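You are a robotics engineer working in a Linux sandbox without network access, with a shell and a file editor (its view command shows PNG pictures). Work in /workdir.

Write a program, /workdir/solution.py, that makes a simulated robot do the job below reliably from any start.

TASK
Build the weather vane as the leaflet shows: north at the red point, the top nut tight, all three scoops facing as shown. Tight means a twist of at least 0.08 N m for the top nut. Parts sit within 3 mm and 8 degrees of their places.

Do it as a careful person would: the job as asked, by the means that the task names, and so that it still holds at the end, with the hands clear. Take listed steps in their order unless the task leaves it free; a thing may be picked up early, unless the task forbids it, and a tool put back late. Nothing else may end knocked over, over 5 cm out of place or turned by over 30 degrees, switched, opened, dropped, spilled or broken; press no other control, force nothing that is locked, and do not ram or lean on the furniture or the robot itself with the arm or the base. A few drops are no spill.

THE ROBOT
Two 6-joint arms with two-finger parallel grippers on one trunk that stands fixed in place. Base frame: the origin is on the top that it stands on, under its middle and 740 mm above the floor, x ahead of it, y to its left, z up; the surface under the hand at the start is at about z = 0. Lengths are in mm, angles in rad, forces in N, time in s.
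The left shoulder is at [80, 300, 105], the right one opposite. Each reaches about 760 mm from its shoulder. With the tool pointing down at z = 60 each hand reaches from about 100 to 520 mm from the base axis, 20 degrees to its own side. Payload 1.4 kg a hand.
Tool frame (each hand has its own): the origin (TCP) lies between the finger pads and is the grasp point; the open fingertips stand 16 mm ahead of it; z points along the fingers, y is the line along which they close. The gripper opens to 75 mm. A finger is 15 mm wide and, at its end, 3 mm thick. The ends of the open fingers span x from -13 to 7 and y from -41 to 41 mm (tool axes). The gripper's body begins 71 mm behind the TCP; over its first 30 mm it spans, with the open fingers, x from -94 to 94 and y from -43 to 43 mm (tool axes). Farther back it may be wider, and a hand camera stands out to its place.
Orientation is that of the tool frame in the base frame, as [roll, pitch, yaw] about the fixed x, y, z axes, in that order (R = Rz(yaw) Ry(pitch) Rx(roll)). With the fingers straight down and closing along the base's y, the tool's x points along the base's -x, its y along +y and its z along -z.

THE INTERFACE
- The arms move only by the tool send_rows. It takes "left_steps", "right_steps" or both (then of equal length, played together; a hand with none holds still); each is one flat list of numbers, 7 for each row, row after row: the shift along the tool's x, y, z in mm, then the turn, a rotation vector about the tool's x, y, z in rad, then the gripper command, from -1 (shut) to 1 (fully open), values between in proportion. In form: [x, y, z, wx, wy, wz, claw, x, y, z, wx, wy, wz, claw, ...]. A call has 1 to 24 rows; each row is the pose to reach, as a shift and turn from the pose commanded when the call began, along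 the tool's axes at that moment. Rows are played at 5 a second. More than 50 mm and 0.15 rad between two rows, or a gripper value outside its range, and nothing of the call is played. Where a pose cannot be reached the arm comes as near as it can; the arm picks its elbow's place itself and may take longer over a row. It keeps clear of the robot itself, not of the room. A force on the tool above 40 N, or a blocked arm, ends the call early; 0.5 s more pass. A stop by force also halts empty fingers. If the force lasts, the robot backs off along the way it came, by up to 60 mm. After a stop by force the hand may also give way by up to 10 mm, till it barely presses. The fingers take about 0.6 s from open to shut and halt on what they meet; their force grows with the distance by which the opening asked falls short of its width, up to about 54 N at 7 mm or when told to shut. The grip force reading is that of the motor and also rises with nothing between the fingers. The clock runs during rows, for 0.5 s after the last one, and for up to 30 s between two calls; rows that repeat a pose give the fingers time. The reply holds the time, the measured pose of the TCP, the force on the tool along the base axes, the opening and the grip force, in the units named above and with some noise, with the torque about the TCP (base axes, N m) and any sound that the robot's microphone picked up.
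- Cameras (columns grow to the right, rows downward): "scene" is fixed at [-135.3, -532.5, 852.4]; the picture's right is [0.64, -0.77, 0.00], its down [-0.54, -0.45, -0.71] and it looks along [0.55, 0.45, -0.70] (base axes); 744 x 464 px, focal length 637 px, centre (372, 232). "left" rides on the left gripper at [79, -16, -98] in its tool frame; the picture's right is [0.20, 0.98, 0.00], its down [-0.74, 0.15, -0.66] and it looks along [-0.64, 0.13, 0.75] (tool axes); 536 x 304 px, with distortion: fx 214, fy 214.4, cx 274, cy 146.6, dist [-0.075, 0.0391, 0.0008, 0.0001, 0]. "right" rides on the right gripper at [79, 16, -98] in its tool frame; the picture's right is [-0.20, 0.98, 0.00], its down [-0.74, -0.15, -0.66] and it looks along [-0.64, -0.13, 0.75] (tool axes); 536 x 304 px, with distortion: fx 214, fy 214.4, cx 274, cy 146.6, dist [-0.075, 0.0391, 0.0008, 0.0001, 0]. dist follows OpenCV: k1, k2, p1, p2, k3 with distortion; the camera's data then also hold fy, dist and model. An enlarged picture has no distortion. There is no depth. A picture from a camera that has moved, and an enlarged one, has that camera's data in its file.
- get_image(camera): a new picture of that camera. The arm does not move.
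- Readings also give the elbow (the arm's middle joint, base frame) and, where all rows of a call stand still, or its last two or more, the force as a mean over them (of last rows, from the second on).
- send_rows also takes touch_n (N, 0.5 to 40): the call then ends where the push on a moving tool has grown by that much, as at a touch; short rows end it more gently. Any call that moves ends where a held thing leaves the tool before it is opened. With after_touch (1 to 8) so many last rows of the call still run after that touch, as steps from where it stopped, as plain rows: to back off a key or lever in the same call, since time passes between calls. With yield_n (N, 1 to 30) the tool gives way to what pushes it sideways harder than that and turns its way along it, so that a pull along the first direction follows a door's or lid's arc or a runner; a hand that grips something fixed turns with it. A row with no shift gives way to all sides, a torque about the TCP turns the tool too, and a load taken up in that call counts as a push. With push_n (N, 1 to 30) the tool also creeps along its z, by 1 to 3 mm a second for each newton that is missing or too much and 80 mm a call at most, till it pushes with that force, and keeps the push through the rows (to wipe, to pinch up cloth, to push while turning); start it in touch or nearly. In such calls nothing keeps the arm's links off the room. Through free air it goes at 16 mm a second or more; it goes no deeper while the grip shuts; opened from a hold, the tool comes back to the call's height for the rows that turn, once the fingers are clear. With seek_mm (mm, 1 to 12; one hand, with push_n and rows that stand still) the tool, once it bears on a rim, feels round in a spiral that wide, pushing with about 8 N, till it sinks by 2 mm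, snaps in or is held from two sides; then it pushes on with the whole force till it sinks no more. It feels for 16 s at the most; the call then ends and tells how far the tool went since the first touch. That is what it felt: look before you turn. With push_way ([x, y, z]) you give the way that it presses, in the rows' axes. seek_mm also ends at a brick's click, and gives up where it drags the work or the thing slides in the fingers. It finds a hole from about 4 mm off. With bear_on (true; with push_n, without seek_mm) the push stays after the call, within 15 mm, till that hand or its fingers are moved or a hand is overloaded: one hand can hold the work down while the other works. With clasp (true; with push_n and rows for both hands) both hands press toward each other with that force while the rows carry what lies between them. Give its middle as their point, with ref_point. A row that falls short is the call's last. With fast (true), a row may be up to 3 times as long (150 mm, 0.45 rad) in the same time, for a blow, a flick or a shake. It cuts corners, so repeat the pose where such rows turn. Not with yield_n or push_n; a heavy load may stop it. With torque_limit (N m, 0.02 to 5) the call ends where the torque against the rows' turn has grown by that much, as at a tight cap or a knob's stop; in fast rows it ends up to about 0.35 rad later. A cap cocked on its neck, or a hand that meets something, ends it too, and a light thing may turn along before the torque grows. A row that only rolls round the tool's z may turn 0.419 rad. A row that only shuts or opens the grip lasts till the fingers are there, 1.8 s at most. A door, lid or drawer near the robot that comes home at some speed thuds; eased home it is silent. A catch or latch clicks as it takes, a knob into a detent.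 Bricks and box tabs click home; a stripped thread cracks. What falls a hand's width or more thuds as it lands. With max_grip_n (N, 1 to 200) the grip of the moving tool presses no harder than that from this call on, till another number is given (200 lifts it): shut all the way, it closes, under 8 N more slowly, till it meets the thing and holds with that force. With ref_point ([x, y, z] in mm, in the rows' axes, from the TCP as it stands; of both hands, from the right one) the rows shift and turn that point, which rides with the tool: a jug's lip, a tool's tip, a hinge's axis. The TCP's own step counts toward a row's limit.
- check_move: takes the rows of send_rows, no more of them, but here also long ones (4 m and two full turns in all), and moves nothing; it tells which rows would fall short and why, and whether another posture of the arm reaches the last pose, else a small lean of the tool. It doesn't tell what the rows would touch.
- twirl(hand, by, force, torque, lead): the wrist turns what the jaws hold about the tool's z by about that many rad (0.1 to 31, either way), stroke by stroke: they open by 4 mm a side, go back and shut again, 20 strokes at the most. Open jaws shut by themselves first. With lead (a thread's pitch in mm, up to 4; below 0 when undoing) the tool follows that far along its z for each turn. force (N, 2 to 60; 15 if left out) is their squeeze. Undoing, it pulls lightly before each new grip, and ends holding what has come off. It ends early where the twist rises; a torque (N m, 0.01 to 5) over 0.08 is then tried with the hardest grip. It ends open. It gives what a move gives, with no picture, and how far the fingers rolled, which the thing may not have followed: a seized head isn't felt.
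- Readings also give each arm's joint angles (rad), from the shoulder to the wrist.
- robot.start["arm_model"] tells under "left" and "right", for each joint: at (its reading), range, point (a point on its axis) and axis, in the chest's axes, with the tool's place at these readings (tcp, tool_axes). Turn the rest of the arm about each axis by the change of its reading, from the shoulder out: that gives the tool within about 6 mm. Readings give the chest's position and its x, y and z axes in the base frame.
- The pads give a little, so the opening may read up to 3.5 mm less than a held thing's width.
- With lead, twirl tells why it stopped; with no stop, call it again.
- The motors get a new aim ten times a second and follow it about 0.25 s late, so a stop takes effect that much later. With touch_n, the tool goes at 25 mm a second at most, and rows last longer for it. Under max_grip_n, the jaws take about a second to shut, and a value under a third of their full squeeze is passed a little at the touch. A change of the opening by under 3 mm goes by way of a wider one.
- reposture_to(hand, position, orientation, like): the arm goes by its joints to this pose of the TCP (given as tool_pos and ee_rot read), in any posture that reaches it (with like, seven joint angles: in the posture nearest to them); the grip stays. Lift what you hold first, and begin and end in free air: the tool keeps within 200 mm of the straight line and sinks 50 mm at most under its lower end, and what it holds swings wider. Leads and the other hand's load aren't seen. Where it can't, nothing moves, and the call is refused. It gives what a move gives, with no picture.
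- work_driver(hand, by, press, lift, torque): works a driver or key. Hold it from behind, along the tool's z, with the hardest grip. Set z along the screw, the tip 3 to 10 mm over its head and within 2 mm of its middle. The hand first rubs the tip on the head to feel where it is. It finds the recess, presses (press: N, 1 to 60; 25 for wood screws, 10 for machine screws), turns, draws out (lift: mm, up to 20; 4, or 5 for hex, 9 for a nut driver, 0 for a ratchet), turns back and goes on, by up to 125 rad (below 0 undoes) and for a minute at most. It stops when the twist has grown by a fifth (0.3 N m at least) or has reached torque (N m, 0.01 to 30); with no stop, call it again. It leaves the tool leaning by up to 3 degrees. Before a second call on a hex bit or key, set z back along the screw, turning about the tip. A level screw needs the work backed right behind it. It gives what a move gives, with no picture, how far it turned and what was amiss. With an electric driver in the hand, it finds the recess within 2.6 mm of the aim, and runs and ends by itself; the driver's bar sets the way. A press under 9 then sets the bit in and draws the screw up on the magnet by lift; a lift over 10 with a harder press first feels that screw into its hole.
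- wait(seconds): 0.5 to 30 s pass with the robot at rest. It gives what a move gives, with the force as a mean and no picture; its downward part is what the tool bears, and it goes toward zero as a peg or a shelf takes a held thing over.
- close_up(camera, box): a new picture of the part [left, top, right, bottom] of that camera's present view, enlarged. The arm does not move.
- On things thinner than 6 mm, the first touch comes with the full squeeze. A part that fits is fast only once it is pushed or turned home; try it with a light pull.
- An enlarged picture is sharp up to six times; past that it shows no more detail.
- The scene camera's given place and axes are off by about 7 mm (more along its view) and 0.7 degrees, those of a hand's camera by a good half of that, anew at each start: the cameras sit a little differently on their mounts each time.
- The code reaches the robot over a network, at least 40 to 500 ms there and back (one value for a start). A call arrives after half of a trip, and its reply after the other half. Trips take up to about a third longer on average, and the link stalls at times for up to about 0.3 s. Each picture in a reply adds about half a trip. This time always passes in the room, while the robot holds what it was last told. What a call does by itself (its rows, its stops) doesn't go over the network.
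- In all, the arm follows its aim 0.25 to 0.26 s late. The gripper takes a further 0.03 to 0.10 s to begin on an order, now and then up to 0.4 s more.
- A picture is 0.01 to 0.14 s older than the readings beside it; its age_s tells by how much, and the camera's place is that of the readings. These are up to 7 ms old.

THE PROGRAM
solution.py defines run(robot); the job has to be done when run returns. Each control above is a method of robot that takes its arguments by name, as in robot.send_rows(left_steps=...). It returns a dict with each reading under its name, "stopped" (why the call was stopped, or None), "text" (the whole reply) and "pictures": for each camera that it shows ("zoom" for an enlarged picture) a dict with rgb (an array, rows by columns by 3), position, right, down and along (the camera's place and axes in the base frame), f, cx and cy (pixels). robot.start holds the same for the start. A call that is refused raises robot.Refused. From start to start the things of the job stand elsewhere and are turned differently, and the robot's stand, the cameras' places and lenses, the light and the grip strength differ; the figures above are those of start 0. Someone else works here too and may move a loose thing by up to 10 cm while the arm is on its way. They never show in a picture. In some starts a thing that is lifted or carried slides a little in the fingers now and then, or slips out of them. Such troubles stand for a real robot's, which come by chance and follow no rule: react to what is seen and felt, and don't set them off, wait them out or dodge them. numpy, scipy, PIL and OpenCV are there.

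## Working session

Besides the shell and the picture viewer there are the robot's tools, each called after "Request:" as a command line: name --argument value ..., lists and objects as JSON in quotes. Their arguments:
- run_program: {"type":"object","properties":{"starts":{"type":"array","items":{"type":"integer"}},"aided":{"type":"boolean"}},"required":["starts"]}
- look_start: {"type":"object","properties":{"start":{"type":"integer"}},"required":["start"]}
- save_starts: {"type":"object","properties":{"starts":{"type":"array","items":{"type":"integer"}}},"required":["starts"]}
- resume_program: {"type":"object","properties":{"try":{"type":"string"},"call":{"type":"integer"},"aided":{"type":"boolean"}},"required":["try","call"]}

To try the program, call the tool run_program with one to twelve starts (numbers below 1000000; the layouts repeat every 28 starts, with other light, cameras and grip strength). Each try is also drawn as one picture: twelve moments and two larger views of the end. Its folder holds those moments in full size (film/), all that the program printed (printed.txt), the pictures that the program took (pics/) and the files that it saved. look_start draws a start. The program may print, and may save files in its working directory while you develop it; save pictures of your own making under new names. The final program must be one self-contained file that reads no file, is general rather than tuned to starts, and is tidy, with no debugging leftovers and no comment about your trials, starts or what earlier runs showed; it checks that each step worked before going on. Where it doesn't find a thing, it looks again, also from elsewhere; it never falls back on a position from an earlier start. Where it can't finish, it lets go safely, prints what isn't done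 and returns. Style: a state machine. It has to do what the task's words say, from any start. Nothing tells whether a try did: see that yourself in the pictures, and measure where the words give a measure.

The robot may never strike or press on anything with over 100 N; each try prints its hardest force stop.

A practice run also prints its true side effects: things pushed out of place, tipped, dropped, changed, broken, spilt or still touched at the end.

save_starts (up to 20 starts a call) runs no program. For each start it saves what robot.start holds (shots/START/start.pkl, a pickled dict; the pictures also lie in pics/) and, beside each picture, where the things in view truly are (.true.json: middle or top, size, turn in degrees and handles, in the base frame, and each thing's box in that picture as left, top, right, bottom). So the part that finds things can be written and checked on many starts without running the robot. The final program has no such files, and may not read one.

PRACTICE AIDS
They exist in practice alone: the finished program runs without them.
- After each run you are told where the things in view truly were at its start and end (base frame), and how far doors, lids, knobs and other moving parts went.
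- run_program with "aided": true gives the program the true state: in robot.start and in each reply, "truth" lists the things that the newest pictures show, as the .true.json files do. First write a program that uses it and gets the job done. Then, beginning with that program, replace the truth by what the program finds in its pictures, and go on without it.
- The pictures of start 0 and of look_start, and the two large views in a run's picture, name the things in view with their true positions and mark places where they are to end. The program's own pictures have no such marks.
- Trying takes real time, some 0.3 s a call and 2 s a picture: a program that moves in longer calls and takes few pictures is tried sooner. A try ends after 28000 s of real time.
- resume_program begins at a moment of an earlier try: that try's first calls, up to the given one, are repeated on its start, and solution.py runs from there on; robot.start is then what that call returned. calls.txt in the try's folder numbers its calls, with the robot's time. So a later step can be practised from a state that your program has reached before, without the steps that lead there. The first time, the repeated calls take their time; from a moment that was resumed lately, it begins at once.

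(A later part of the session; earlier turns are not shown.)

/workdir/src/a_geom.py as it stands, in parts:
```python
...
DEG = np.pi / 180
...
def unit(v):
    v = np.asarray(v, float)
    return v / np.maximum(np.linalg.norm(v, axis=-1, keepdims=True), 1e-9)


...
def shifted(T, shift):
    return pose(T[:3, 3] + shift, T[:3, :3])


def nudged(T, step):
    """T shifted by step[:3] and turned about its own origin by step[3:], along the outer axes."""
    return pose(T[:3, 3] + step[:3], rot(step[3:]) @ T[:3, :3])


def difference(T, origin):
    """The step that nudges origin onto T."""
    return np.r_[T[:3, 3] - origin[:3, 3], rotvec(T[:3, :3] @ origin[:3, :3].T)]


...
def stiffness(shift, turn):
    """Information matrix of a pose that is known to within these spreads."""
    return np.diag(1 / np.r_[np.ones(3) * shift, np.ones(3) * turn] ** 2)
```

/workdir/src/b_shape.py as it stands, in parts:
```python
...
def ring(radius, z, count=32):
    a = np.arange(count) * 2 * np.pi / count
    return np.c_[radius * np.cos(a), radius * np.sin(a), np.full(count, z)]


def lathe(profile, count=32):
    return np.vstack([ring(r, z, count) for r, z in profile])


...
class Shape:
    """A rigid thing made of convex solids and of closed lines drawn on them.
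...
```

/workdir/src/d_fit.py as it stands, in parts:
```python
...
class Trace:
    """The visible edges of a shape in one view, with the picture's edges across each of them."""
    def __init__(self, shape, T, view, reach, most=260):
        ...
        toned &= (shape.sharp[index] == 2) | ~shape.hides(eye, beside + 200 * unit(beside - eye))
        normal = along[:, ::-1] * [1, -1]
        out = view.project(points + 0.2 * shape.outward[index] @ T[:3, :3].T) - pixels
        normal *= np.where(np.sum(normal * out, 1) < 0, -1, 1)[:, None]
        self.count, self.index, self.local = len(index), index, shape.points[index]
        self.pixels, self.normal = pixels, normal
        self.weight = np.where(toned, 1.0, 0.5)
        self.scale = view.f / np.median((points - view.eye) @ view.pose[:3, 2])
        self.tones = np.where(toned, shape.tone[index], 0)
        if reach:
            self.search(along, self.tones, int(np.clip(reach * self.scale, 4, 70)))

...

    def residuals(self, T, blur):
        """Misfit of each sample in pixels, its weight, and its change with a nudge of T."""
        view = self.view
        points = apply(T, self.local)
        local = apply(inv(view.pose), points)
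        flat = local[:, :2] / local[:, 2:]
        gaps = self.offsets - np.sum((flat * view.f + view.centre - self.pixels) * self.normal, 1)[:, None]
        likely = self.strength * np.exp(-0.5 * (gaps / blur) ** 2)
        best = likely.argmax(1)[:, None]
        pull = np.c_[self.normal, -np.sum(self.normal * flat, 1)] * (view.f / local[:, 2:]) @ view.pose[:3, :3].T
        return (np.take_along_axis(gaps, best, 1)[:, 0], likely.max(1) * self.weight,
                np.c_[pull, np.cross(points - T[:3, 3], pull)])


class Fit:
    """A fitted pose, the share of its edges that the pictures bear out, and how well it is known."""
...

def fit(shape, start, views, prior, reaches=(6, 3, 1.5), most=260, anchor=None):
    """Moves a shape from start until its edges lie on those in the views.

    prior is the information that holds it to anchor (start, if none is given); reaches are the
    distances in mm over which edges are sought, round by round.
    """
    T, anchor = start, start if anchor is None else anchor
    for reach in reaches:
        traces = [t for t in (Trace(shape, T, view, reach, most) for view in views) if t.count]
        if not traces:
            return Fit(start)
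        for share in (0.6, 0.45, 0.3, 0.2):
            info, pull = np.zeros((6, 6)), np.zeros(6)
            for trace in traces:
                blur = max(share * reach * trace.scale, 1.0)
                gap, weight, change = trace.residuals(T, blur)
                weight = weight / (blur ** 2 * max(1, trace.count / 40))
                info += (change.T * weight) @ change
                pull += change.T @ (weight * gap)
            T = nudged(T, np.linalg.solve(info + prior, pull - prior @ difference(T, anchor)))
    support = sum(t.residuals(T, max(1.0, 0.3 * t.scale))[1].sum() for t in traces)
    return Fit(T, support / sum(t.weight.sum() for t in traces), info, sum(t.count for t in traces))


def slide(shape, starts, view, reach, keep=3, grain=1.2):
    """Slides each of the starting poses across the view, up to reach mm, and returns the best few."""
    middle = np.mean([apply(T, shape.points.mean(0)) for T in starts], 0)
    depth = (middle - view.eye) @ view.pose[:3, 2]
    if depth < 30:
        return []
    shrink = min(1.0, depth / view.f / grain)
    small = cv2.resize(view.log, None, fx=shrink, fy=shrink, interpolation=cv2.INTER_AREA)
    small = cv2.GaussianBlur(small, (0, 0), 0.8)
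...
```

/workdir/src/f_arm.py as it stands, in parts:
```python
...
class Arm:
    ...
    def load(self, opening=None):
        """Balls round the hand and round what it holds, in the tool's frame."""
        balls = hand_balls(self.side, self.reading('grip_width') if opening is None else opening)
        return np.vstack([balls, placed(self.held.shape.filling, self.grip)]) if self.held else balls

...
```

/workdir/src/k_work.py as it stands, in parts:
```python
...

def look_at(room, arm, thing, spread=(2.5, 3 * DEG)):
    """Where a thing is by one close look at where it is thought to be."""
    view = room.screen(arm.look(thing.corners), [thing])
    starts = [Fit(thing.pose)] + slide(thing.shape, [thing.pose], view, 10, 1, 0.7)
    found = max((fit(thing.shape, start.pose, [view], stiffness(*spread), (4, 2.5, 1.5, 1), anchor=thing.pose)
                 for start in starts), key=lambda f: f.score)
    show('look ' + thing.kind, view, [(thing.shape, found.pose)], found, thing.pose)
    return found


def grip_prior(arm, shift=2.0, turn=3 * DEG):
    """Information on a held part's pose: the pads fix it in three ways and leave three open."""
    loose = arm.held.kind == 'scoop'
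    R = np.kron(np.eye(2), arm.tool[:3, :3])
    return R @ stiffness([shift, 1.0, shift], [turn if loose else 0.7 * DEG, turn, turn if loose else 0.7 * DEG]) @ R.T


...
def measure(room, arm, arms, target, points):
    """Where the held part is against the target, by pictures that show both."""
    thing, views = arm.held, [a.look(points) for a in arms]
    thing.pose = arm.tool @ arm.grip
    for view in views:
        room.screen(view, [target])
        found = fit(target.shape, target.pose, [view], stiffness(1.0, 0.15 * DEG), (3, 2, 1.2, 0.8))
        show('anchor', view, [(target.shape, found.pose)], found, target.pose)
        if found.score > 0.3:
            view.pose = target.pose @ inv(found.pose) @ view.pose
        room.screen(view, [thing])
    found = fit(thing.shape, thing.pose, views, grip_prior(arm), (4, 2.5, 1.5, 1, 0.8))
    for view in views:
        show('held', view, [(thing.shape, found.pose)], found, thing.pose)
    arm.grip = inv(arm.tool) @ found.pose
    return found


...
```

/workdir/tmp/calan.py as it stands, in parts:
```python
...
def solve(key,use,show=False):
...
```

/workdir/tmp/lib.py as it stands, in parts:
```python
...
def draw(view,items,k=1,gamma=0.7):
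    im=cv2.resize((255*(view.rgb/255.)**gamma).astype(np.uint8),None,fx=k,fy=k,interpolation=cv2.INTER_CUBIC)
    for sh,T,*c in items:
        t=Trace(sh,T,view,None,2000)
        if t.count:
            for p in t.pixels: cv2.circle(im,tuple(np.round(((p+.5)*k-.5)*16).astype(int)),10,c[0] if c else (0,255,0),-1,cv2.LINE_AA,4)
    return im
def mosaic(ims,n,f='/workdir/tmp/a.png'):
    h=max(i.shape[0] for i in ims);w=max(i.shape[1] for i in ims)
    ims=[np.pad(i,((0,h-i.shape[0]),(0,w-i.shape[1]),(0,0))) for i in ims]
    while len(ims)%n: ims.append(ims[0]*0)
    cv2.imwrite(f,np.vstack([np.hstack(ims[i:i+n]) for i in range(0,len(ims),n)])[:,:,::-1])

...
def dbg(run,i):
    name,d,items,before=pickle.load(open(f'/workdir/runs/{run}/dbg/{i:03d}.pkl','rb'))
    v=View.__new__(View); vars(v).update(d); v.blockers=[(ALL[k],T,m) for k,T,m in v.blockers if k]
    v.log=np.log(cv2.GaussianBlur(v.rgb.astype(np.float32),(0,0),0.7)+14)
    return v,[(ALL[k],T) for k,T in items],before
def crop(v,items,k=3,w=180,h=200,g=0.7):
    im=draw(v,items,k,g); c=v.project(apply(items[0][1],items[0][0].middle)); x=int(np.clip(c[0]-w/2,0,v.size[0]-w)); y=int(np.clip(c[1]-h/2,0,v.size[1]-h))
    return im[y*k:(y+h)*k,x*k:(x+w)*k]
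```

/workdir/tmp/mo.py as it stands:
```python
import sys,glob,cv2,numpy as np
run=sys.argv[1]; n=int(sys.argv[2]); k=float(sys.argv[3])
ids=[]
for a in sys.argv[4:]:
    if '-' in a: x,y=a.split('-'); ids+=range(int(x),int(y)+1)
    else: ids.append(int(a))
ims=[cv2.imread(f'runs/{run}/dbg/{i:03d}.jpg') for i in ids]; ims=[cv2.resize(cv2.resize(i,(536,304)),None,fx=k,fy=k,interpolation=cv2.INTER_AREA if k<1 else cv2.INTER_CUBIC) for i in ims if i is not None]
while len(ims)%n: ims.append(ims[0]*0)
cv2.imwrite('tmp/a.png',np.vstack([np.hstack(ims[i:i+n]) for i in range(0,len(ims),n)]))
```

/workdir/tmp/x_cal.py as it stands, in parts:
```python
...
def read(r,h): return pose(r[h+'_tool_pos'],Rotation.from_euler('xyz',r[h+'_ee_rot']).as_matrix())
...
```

Request:
resume_program --try "012_start0" --call 127 --aided true

```text
start 0: the program ran to its end; ended at 298 s after 50 calls; force stops 0; side effects: wind knob is still touched; picture: runs/013_start0/film.png
truly, at the start (base frame, mm): north sign middle [465.0, 250.0, 38.0], turned -90.0 degrees; east sign middle [465.0, 390.0, 38.0], turned -90.0 degrees; south sign middle [465.0, 180.0, 38.0], turned -90.0 degrees; west sign middle [465.0, 320.0, 38.0], turned -90.0 degrees; mast sleeve middle [369.0, 196.0, 44.0], turned -12.0 degrees; wind arrow middle [186.0, 103.0, 34.0], turned 103.0 degrees; three-armed wheel middle [553.0, -355.0, 18.0], turned 7.0 degrees; wind scoop middle [317.0, -227.0, 19.0], turned 78.0 degrees; wind scoop middle [361.0, -262.0, 19.0], turned 117.0 degrees; wind scoop middle [402.0, -390.0, 19.0], turned 91.0 degrees; top nut middle [210.0, -149.0, 22.0], turned -34.0 degrees; tennis ball middle [357.0, 515.0, 33.0], turned 96.0 degrees; weather vane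 leaflet middle [661.0, 218.0, 133.0], turned -88.0 degrees; grey play board middle [360.0, 0.0, 16.0], turned -90.0 degrees; compass base middle [320.0, 0.0, 90.0], turned -90.0 degrees
truly, at the end (base frame, mm): north sign middle [465.0, 250.0, 38.0], turned -90.0 degrees; east sign middle [465.0, 390.0, 38.0], turned -90.0 degrees; south sign middle [465.0, 180.0, 38.0], turned -90.0 degrees; west sign middle [465.0, 320.0, 38.0], turned -90.0 degrees; mast sleeve middle [320.0, 0.0, 61.0], turned -49.0 degrees; wind arrow middle [320.0, 1.0, 116.0], turned 80.0 degrees; three-armed wheel middle [315.0, 14.0, 148.0], turned 110.0 degrees; wind scoop middle [317.0, -227.0, 19.0], turned 78.0 degrees; wind scoop middle [361.0, -262.0, 19.0], turned 117.0 degrees; wind scoop middle [402.0, -390.0, 19.0], turned 91.0 degrees; top nut middle [315.0, 4.0, 179.0], turned -21.0 degrees; compass base middle [320.0, 0.0, 90.0], turned -90.0 degrees; grey play board middle [360.0, 0.0, 16.0], turned -90.0 degrees; weather vane leaflet middle [661.0, 218.0, 133.0], turned -88.0 degrees
.56 [-0.68  0.47  1.2  -1.99  2.58 -0.56]
011 held 0.56 [-0.68  0.47  1.2  -1.99  2.58 -0.56]
  [146 t252] tip lag [ 0.77  0.03  0.22  0.04  0.05 -0.32] F [-0.15  0.23 -0.06] w 23.0 16.1 [-0.66 -1.78 23.91 -0.58  0.6  -0.34]  
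  [147 t255] thread lag [ 1.79  1.24 -0.25  0.31 -0.12 -0.24] F [0.54 0.48 0.06] w 23.0 16.2 [-0.04 -1.01 12.69 -0.47  0.56 -0.25]  
  [148 t257] slide lag [ 0.91  0.86  0.01 -0.08  0.22 -0.13] F [1.26 1.26 0.8 ] w 23.0 16.2 [-0.12 -0.37 -0.16 -0.47  0.56 -0.14]  
  [149 t259] seat lag [ 3.3   3.88  6.9   1.46 -1.25 -0.11] F [1.99 1.72 4.04] w 23.0 16.4 [-0.43 -0.51 -0.79 -0.1   0.12 -0.13]  
  [150 t261] relax lag [-0.39 -0.33 -0.42  0.02  0.07 -0.1 ] F [0.38 0.53 0.11] w 23.0 16.2 [-0.43 -0.37 -0.46  0.02  0.08 -0.1 ]  
012 look wheel 0.54 [ 0.3  -0.42 -0.44  0.23  0.24  0.07]
013 look wheel 0.63 [-0.04 -0.22 -0.46 -0.04 -0.03 -0.02]
SAVED done_wheel after call 154 cpu 4 {'send_rows': [18, 59.49], 'close_up': [9, 9.37]}
nut left cost 1.8620959908705774 lean 20.0
014 look nut 0.52 [ 0.7  -0.99 -3.31  2.77  1.2   1.27]
  [161 t280] shut lag [ 0.64 -0.41  2.73 -0.32 -0.17 -0.09] F [ 0.19 -0.7   0.42] w 25.0 10.7   
  [162 t282] lifted lag [ 0.03  1.36 -3.79  0.63  0.27  0.02] F [-0.2  0.7 -0.8] w 25.0 11.0   
015 hand nut 0.23 [-0.54 -0.05 -0.47  1.56  0.77  0.01]
016 anchor 0.51 [-0.52  0.45 -0.07  0.02 -0.04 -0.01]
017 anchor 0.49 [ 1.1  -0.24  0.17  0.   -0.03  0.05]
018 held 0.18 [-0.08 -0.73 -0.9   1.04  0.97 -0.  ]
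019 held 0.18 [-0.08 -0.73 -0.9   1.04  0.97 -0.  ]
  [168 t291] above lag [ 0.22  0.02 -0.96  0.47  0.15 -0.02] F [ 2.6  -3.09  2.4 ] w 25.0 11.4 [ 0.17  0.2   1.99  0.47  0.15 -0.01]  
020 anchor 0.75 [-1.45  0.51 -0.01 -0.01 -0.04  0.03]
021 anchor 0.50 [ 1.27 -0.13  0.33  0.02 -0.02  0.05]
022 held 0.15 [-0.04 -0.38 -0.69  0.11  0.32  0.  ]
023 held 0.15 [-0.04 -0.38 -0.69  0.11  0.32  0.  ]
  [171 t293] down lag [ 0.61 -0.88  1.59 -0.18 -0.18 -0.08] F [ 0.15 -0.58  0.92] w 25.0 10.9 [-1.35  1.52  6.63  0.81  0.65 -0.07]  
024 nut 
  [173 t295] down lag [ 0.63 -0.86  3.48 -0.26 -0.25 -0.08] F [ 1.11 -1.41  2.98] w 25.3 10.5 [-1.33  1.5   6.55  0.72  0.58 -0.07]  
025 nut 
  [175 t297] down lag [ 0.66 -0.83  6.27 -0.52 -0.48 -0.08] F [ 0.65 -1.23  4.29] w 25.3 10.8 [-1.27  1.42  6.39  0.46  0.36 -0.07]  
026 nut 
SAVED nut_on after call 176 cpu 5 {'send_rows': [31, 91.41000000000003], 'close_up': [18, 18.069999999999997]}
[('three-armed wheel', [315.0, 14.0, 148.0], 110.0), ('top nut', [315.0, 4.0, 179.0], -21.0)]
```

```bash
cd /workdir && python3 tmp/mo.py 013_start0 3 1.0 14 15 18 19 22 23 24 25 26; head -30 runs/013_start0/printed.txt | cut -c1-170
```

```text
001 wheel 0.46 [-8.69 -0.52 -4.67 -2.74  6.6  -0.98]
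wheel right cost 1.9146808883949702 lean 29.99999999999999
002 look wheel 0.36 [-4.24 -2.28  5.16 -0.28  0.63  0.33]
  [136 t236] shut lag [ 0.21  1.29 -0.33  0.06 -0.21  0.2 ] F [1.06 0.07 0.46] w 23.0 16.6   
  [137 t238] lifted lag [-1.25 -0.58 -5.89  0.09  0.52 -0.06] F [-1.3  0.4 -2.6] w 23.0 16.2   
003 hand wheel 0.23 [-0.05  0.15  0.91 -1.23 -1.81 -1.15]
004 anchor 0.77 [-0.03  0.21 -0.67  0.02  0.05  0.03]
005 anchor 0.63 [-0.63  0.56  0.43  0.2   0.15  0.07]
006 held 0.31 [ 0.6  -0.19  1.14 -1.22  0.55 -0.86]
007 held 0.31 [ 0.6  -0.19  1.14 -1.22  0.55 -0.86]
  [143 t249] above lag [-0.   -0.42 -2.13 -0.52  0.32 -0.35] F [2.02 2.79 2.26] w 23.0 15.7 [-0.07 -0.65  0.7  -0.51  0.33 -0.36]  
008 anchor 0.76 [ 0.02  0.24 -0.6  -0.01  0.1   0.  ]
009 anchor 0.74 [ 0.03 -0.13  0.02 -0.07  0.01 -0.04]
010 held 0.56 [-0.68  0.47  1.2  -1.99  2.58 -0.56]
011 held 0.56 [-0.68  0.47  1.2  -1.99  2.58 -0.56]
  [146 t252] tip lag [ 0.77  0.03  0.22  0.04  0.05 -0.32] F [-0.15  0.23 -0.06] w 23.0 16.1 [-0.66 -1.78 23.91 -0.58  0.6  -0.34]  
  [147 t255] thread lag [ 1.79  1.24 -0.25  0.31 -0.12 -0.24] F [0.54 0.48 0.06] w 23.0 16.2 [-0.04 -1.01 12.69 -0.47  0.56 -0.25]  
  [148 t257] slide lag [ 0.91  0.86  0.01 -0.08  0.22 -0.13] F [1.26 1.26 0.8 ] w 23.0 16.2 [-0.12 -0.37 -0.16 -0.47  0.56 -0.14]  
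  [149 t259] seat lag [ 3.3   3.88  6.9   1.46 -1.25 -0.11] F [1.99 1.72 4.04] w 23.0 16.4 [-0.43 -0.51 -0.79 -0.1   0.12 -0.13]  
  [150 t261] relax lag [-0.39 -0.33 -0.42  0.02  0.07 -0.1 ] F [0.38 0.53 0.11] w 23.0 16.2 [-0.43 -0.37 -0.46  0.02  0.08 -0.1 ]  
012 look wheel 0.54 [ 0.3  -0.42 -0.44  0.23  0.24  0.07]
013 look wheel 0.63 [-0.04 -0.22 -0.46 -0.04 -0.03 -0.02]
SAVED done_wheel after call 154 cpu 4 {'send_rows': [18, 59.49], 'close_up': [9, 9.37]}
nut left cost 1.8620959908705774 lean 20.0
014 look nut 0.52 [ 0.7  -0.99 -3.31  2.77  1.2   1.27]
  [161 t280] shut lag [ 0.64 -0.41  2.73 -0.32 -0.17 -0.09] F [ 0.19 -0.7   0.42] w 25.0 10.7   
  [162 t282] lifted lag [ 0.03  1.36 -3.79  0.63  0.27  0.02] F [-0.2  0.7 -0.8] w 25.0 11.0   
015 hand nut 0.23 [-0.54 -0.05 -0.47  1.56  0.77  0.01]
016 anchor 0.51 [-0.52  0.45 -0.07  0.02 -0.04 -0.01]
017 anchor 0.49 [ 1.1  -0.24  0.17  0.   -0.03  0.05]
```

View /workdir/tmp/a.png

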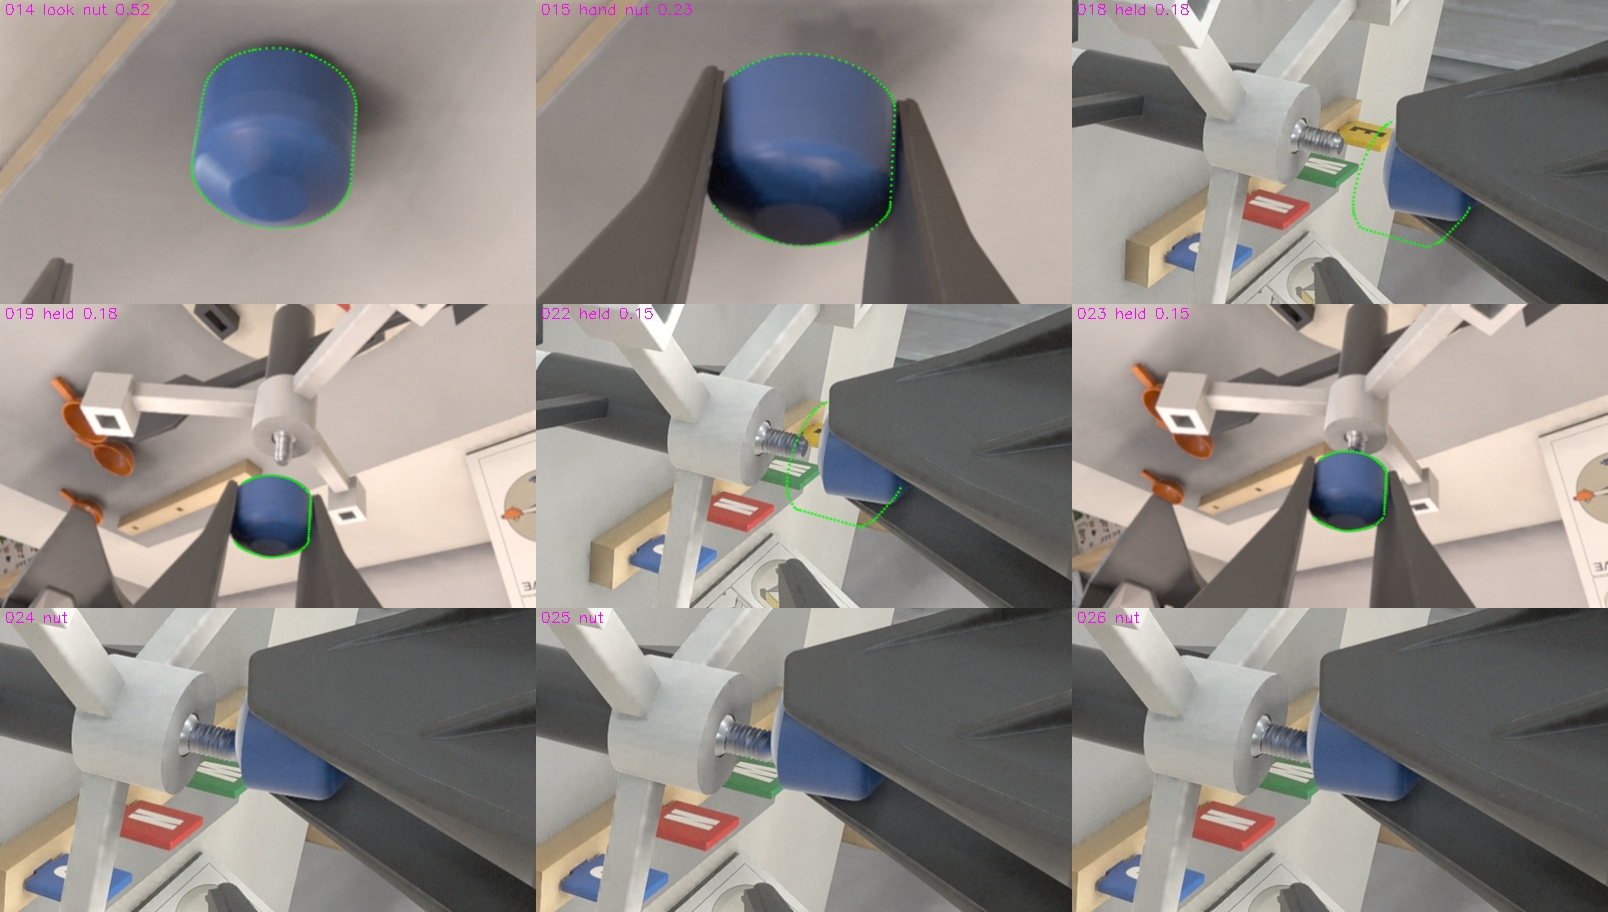

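```bash
cd /workdir && cat tmp/dim2.py; python3 - <<'EOF'
import json
for t in json.load(open('/workdir/shots/0/pics/000_scene.true.json'))['things']: print({k:v for k,v in t.items() if k!='box'})
EOF
cat > tmp/t2.py <<'EOF'
exec(open('/workdir/tmp/lib.py').read())
ims=[]
for i in (14,15):
    v,it,b=dbg('013_start0',i); ims.append(crop(v,it,3,240,240)); print(v.eye, it[0][1][:3,3], b[:3,3])
mosaic(ims,2)
EOF
python3 tmp/t2.py
```

```text
exec(open('/workdir/tmp/lib.py').read())
def dims(mk,P,free,obs,rounds=(0.6,0.3,0.15,0.08),prior=stiffness(2,0.03),most=700):
    obs=[[v,T,T] for v,T in obs]
    def cost(P,step,upd=False):
        sh=mk(P);tot=0
        for o in obs:
            tr=Trace(sh,o[1],o[0],2.5,most);T=o[1]
            if not tr.count: continue
            b=max(0.8,step*tr.scale*0.9)
            for k in range(3):
                g,w,J=tr.residuals(T,b);w2=w/b**2/5
                T=nudged(T,np.linalg.solve((J.T*w2)@J+prior,J.T@(w2*g)-prior@difference(T,o[2])))
            tot+=tr.residuals(T,b)[1].sum()/tr.weight.sum()
            if upd:o[1]=T
        return tot/len(obs)
    for step in rounds:
        for k in free:
            best=cost(P,step,True)
            for sg in(1,-1):
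                moved=False
                for _ in range(6):
                    Q=dict(P);Q[k]+=sg*step
                    if Q[k]<0.05 and P[k]>0: break
                    c=cost(Q,step)
                    if c>best+1e-4: best,P,moved=c,Q,True
                    else: break
                if moved: break
    print(round(best,3),{k:round(v,2) for k,v in P.items()})
    return P,obs
{'name': 'north sign', 'centre': [465.0, 250.0, 38.0], 'size': [34.0, 5.0, 46.0], 'yaw': -90.0, 'tilt': 0, 'foot_top_z': [15.0, 61.0]}
{'name': 'east sign', 'centre': [465.0, 390.0, 38.0], 'size': [34.0, 5.0, 46.0], 'yaw': -90.0, 'tilt': 0, 'foot_top_z': [15.0, 61.0]}
{'name': 'south sign', 'centre': [465.0, 180.0, 38.0], 'size': [34.0, 5.0, 46.0], 'yaw': -90.0, 'tilt': 0, 'foot_top_z': [15.0, 61.0]}
{'name': 'west sign', 'centre': [465.0, 320.0, 38.0], 'size': [34.0, 5.0, 46.0], 'yaw': -90.0, 'tilt': 0, 'foot_top_z': [15.0, 61.0]}
{'name': 'mast sleeve', 'centre': [369.0, 196.0, 44.0], 'size': [18.0, 18.0, 65.0], 'yaw': -12.0, 'tilt': 0, 'foot_top_z': [11.0, 76.0]}
{'name': 'wind arrow', 'centre': [186.0, 103.0, 34.0], 'size': [178.0, 19.0, 45.0], 'yaw': 103.0, 'tilt': 0, 'foot_top_z': [11.0, 56.0]}
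{'name': 'three-armed wheel', 'centre': [553.0, -355.0, 18.0], 'size': [117.0, 135.0, 20.0], 'yaw': 7.0, 'tilt': 8, 'foot_top_z': [-1.0, 38.0]}
{'name': 'wind scoop', 'centre': [317.0, -227.0, 19.0], 'size': [40.0, 20.0, 58.0], 'yaw': 78.0, 'tilt': 75, 'foot_top_z': [1.0, 37.0]}
{'name': 'wind scoop', 'centre': [361.0, -262.0, 19.0], 'size': [40.0, 20.0, 58.0], 'yaw': 117.0, 'tilt': 75, 'foot_top_z': [1.0, 37.0]}
{'name': 'wind scoop', 'centre': [402.0, -390.0, 19.0], 'size': [40.0, 20.0, 58.0], 'yaw': 91.0, 'tilt': 75, 'foot_top_z': [1.0, 37.0]}
{'name': 'top nut', 'centre': [210.0, -149.0, 22.0], 'size': [26.0, 26.0, 22.0], 'yaw': -34.0, 'tilt': 0, 'foot_top_z': [11.0, 33.0]}
{'name': 'tennis ball', 'centre': [357.0, 515.0, 33.0], 'size': [66.0, 66.0, 66.0], 'yaw': 96.0, 'tilt': 0, 'foot_top_z': [0.0, 66.0]}
{'name': 'weather vane leaflet', 'centre': [661.0, 218.0, 133.0], 'size': [420.0, 193.0, 265.0], 'yaw': -88.0, 'tilt': 0, 'foot_top_z': [0.0, 265.0]}
{'name': 'grey play board', 'centre': [360.0, 0.0, 16.0], 'size': [900.0, 350.0, 31.0], 'yaw': -90.0, 'tilt': 0, 'foot_top_z': [0.0, 31.0]}
{'name': 'compass base', 'centre': [320.0, 0.0, 90.0], 'size': [160.0, 160.0, 158.0], 'yaw': -90.0, 'tilt': 0, 'foot_top_z': [11.0, 169.0]}
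[140.56 -41.17 142.09] [ 213.14 -152.78    7.69] [ 212.44 -151.8    11.  ]
[147.32 -61.64 111.94] [ 212.77 -152.81   23.96] [ 213.3  -152.75   24.43]
```

View /workdir/tmp/a.png

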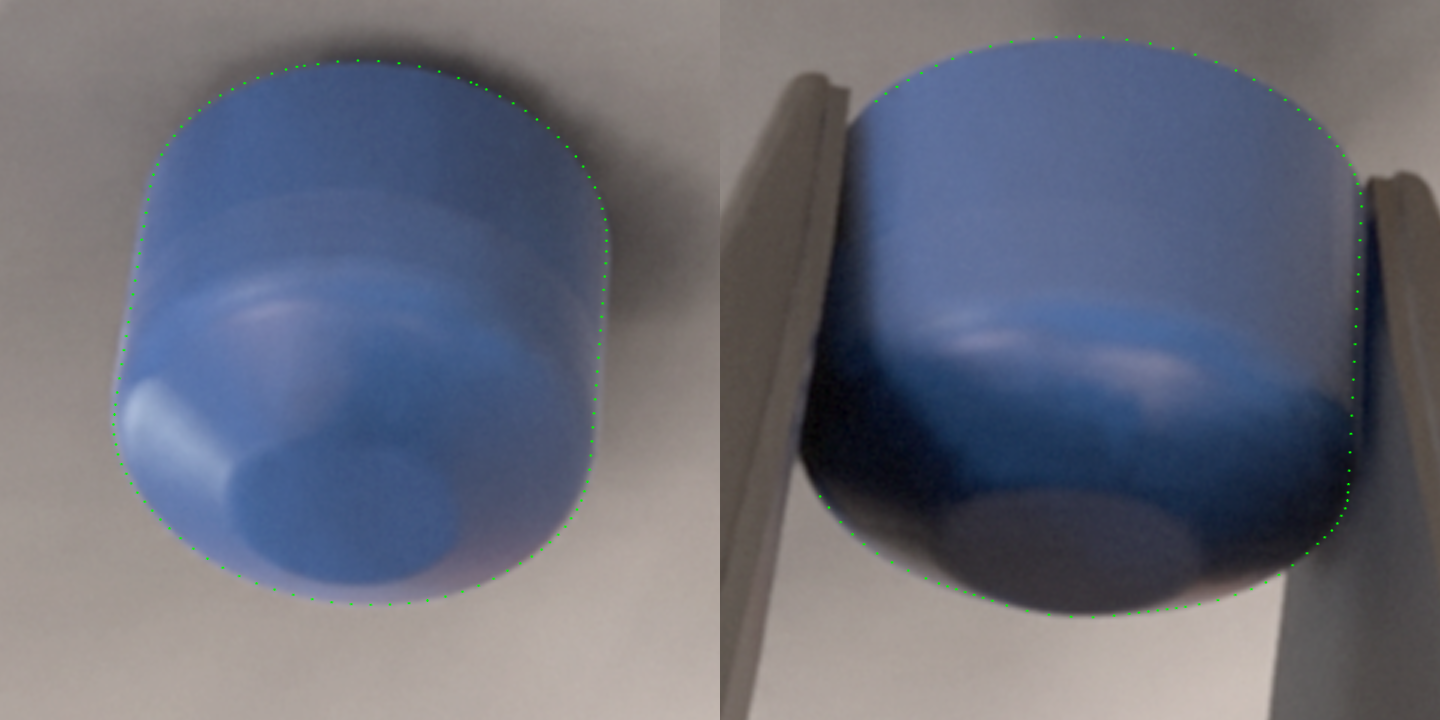

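```bash
cd /workdir && python3 - <<'EOF'
import re
p='src/d_fit.py'; s=open(p).read()
s=s.replace("""        self.tones = np.where(toned, shape.tone[index], 0)
""","""        self.tones = np.where(toned, shape.tone[index], 0)
        self.swelling = (toned & (shape.sharp[index] != 2)) * self.scale
""")
s=s.replace('''    def residuals(self, T, blur):
        """Misfit of each sample in pixels, its weight, and its change with a nudge of T."""''','''    def residuals(self, T, swell, blur):
        """Misfit of each sample in pixels, its weight, and its change with a nudge of T and with swell."""''')
s=s.replace("""        gaps = self.offsets - np.sum((flat * view.f + view.centre - self.pixels) * self.normal, 1)[:, None]
""","""        moved = np.sum((flat * view.f + view.centre - self.pixels) * self.normal, 1) + swell * self.swelling
        gaps = self.offsets - moved[:, None]
""")
s=s.replace("np.c_[pull, np.cross(points - T[:3, 3], pull)])","np.c_[pull, np.cross(points - T[:3, 3], pull), self.swelling])")
a=s.index("def fit(shape"); b=s.index("def slide(")
s=s[:a]+'''def fit(shape, start, views, prior, reaches=(6, 3, 1.5), most=260, anchor=None):
    """Moves a shape from start until its edges lie on those in the views.

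    prior is the information that holds it to anchor (start, if none is given); reaches are the
    distances in mm over which edges are sought, round by round. Sheen and blur make an outline
    look a little wider or narrower than it is, so this swell is fitted too.
    """
    T, anchor, swell = start, start if anchor is None else anchor, 0.0
    held = np.pad(prior, (0, 1)) + np.diag([0] * 6 + [0.22 ** -2])
    for reach in reaches:
        traces = [t for t in (Trace(shape, T, view, reach, most) for view in views) if t.count]
        if not traces:
            return Fit(start)
        for share in (0.6, 0.45, 0.3, 0.2):
            info, pull = np.zeros((7, 7)), np.zeros(7)
            for trace in traces:
                blur = max(share * reach * trace.scale, 1.0)
                gap, weight, change = trace.residuals(T, swell, blur)
                weight = weight / (blur ** 2 * max(1, trace.count / 40))
                info += (change.T * weight) @ change
                pull += change.T @ (weight * gap)
            step = np.linalg.solve(info + held, pull - held @ np.r_[difference(T, anchor), swell])
            T, swell = nudged(T, step[:6]), np.clip(swell + step[6], -0.6, 0.6)
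    support = sum(t.residuals(T, swell, max(1.0, 0.3 * t.scale))[1].sum() for t in traces)
    info = info[:6, :6] - np.outer(info[6, :6], info[6, :6]) / (info + held)[6, 6]
    return Fit(T, support / sum(t.weight.sum() for t in traces), info, sum(t.count for t in traces))


'''+s[b:]
open(p,'w').write(s)
p='src/k_work.py'; s=open(p).read()
s=s.replace("""    found = fit(thing.shape, thing.pose, views, grip_prior(arm), (4, 2.5, 1.5, 1, 0.8))
""","""    sight = unit(thing.centre - views[-1].eye)
    found = max((fit(thing.shape, shifted(thing.pose, depth * sight), views, grip_prior(arm), (3, 2, 1.2, 0.8), anchor=thing.pose)
                 for depth in (0, -3.5, 3.5, -7, 7)), key=lambda f: f.score)
""")
s=s.replace("spread=(2.5, 3 * DEG)","spread=((2.5, 2.5, 1.2), 2 * DEG)")
open(p,'w').write(s)
EOF
cat > tmp/t2.py <<'EOF'
exec(open('/workdir/tmp/lib.py').read())
for i in (2,12,13,14,15):
    v,it,b=dbg('013_start0',i); sh=it[0][0]
    f=fit(sh,it[0][1],[v],stiffness((2.5,2.5,1.2),2*DEG),(4,2.5,1.5,1),anchor=b); print(i,round(f.score,2),difference(f.pose,b)*[1,1,1,57,57,57])
for i in (6,10,18,22):
    v,it,b=dbg('013_start0',i); w=dbg('013_start0',i+1)[0]; sh=it[0][0]; sight=unit(b[:3,3]-w.eye)
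    for d in (0,-3.5,3.5,-7,7):
        f=fit(sh,shifted(b,d*sight),[v,w],stiffness(2.5,2*DEG),(3,2,1.2,.8),anchor=b); print(i,d,round(f.score,2),difference(f.pose,b)*[1,1,1,57,57,57])
EOF
python3 tmp/t2.py
```

```text
2 0.32 [-3.04 -6.76  1.6  -0.13 -0.61  1.86]
12 0.57 [ 0.28 -0.33 -0.38  0.26  0.24  0.1 ]
13 0.66 [ 0.1  -0.14 -0.5  -0.04 -0.12 -0.04]
14 0.5 [-0.31  0.5  -1.43  1.68  0.66  0.72]
15 0.23 [-0.6   0.11 -0.27  1.17  0.28 -0.01]
6 0 0.29 [ 0.49 -0.6   0.52 -0.26 -0.81 -0.55]
6 -3.5 0.25 [-1.69 -0.83  1.22  0.58  0.9   0.07]
6 3.5 0.29 [ 1.39  1.5  -1.33  0.21 -0.27 -1.06]
6 -7 0.21 [-3.62 -2.17  3.35 -0.1  -0.27 -0.25]
6 7 0.26 [ 2.34  2.97 -1.48 -0.46  0.62 -0.83]
10 0 0.56 [-0.69  0.51  1.21 -1.95  2.59 -0.54]
10 -3.5 0.33 [-2.71  0.3   1.25 -1.29  2.33  0.67]
10 3.5 0.58 [-0.7   0.48  1.21 -1.96  2.58 -0.56]
10 -7 0.22 [-4.88 -3.35  2.82  0.37  0.6   0.1 ]
10 7 0.28 [ 1.64  2.88 -1.32 -0.7   1.07 -0.45]
18 0 0.18 [-0.31 -0.59 -0.71  0.27  0.63 -0.08]
18 -3.5 0.24 [-4.35  2.83  2.08  1.24  0.81  0.25]
18 3.5 0.17 [-0.28 -0.68 -0.73  0.09  0.57 -0.  ]
18 -7 0.28 [-4.45  3.15  4.1  -2.9  -1.53  0.02]
18 7 0.17 [-0.14 -0.76 -0.83  0.21  0.63  0.  ]
22 0 0.16 [-0.13 -0.42 -0.83 -0.43  0.73  0.04]
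22 -3.5 0.17 [-2.55  1.59  1.72 -1.08  0.19  0.05]
22 3.5 0.16 [-0.13 -0.42 -0.84 -0.43  0.72  0.04]
22 -7 0.19 [-4.53  3.07  3.11 -1.49  0.46  0.01]
22 7 0.16 [ 2.55 -2.73 -2.86 -0.36  0.69 -0.01]
```

```bash
cd /workdir && cat > tmp/t2.py <<'EOF'
exec(open('/workdir/tmp/lib.py').read())
ims=[]
v,it,b=dbg('013_start0',18); w=dbg('013_start0',19)[0]; sh=it[0][0]; sight=unit(b[:3,3]-w.eye)
f=fit(sh,shifted(b,-7*sight),[v,w],stiffness(2.5,2*DEG),(3,2,1.2,.8),anchor=b)
ims+=[crop(v,[(sh,f.pose)],3,240,200),crop(w,[(sh,f.pose)],3,240,200)]
for i in (1,2,3,6):
    v,it,b=dbg('013_start0',i); ims.append(cv2.resize(draw(v,it,2),None,fx=.75,fy=.75,interpolation=cv2.INTER_AREA))
mosaic(ims,2)
EOF
python3 tmp/t2.py
```

```text
(no output)
```

View /workdir/tmp/a.png

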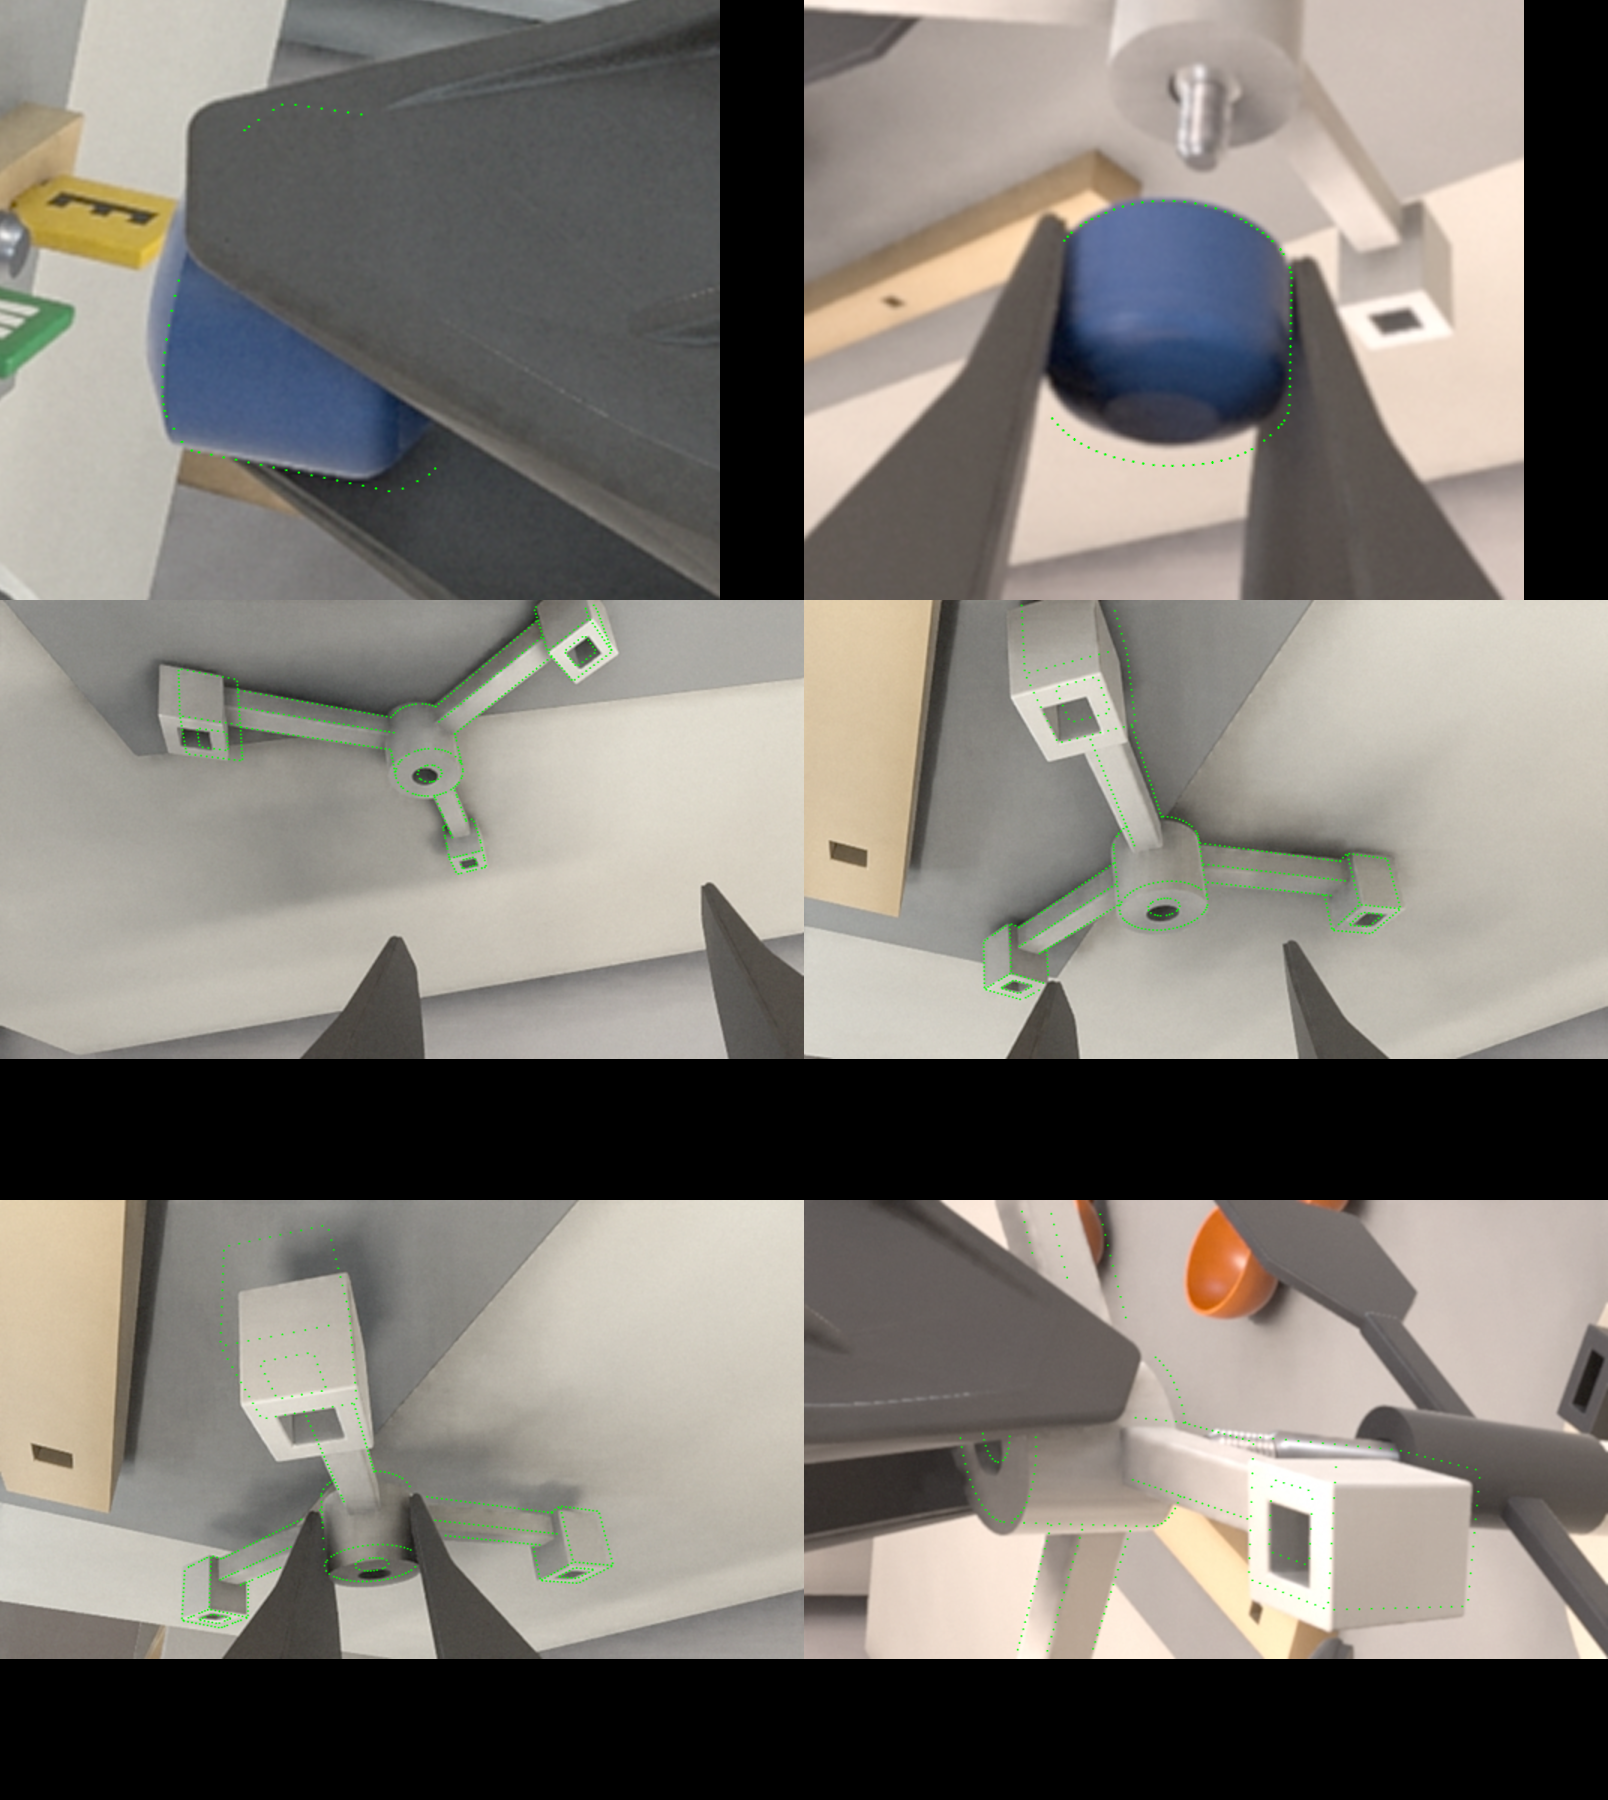

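```bash
cd /workdir && cat > tmp/dim3.py <<'EOF'
exec(open('/workdir/tmp/lib.py').read())
def dims(mk,P,free,obs,rounds=(0.8,0.4,0.2,0.1)):
    # obs: [views, T, anchor, prior]
    def cost(P,upd=False):
        sh=mk(P);tot=0
        for o in obs:
            f=fit(sh,o[1],o[0],o[3],(2.5,1.5,1.2),500,anchor=o[2]); tot+=f.score
            if upd:o[1]=f.pose
        return tot/len(obs)
    for step in rounds:
        for k in free:
            best=cost(P,True)
            for sg in(1,-1):
                moved=False
                for _ in range(6):
                    Q=dict(P);Q[k]+=sg*step
                    if Q[k]<0.05 and P[k]>0: break
                    c=cost(Q)
                    if c>best+1e-4: best,P,moved=c,Q,True
                    else: break
                if moved: break
        print(round(best,3),{k:round(v,2) for k,v in P.items()})
    return P,obs
EOF
cat > tmp/t2.py <<'EOF'
exec(open('/workdir/tmp/dim3.py').read())
def mk(P): return Shape([(lathe([(P['r0'],0),(13,P['h0']),(13,P['h1']),(P['r2'],P['h2']),(P['r3'],22)]),'any')],[(ring(P['r3'],22),Z,'any')],spacing=1)
obs=[]
v,it,b=dbg('013_start0',14); obs.append([[v],b,b,stiffness((3,3,1),.5*DEG)])
for i in (18,22):
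    v,it,b=dbg('013_start0',i); w=dbg('013_start0',i+1)[0]; T=shifted(b,-6*unit(b[:3,3]-w.eye)); obs.append([[v,w],T,T,stiffness(3,1*DEG)])
P,obs=dims(mk,dict(r0=12.3,h0=0.8,h1=15,r2=11.8,h2=17,r3=5.6),['h1','h2','r2','r0','h0','r3'],obs)
sh=mk(P); mosaic([crop(v,[(sh,o[1])],3,200,200) for o in obs for v in o[0]],3)
for o in obs: print(difference(o[1],o[2])*[1,1,1,57,57,57])
EOF
python3 tmp/t2.py
```

```text
0.477 {'r0': 10.7, 'h0': 0.8, 'h1': 15, 'r2': 11.8, 'h2': 16.2, 'r3': 5.6}
0.482 {'r0': 10.7, 'h0': 0.8, 'h1': 15, 'r2': 11.8, 'h2': 16.6, 'r3': 4.8}
0.483 {'r0': 10.7, 'h0': 0.8, 'h1': 15, 'r2': 11.6, 'h2': 16.6, 'r3': 4.8}
0.483 {'r0': 10.7, 'h0': 0.8, 'h1': 15, 'r2': 11.6, 'h2': 16.6, 'r3': 4.8}
[-0.12  0.11  0.09  0.13 -0.18  0.02]
[-0.75  0.15  0.77 -0.61 -0.66 -0.11]
[-0.64  0.41 -0.73 -0.2  -0.12  0.04]
```

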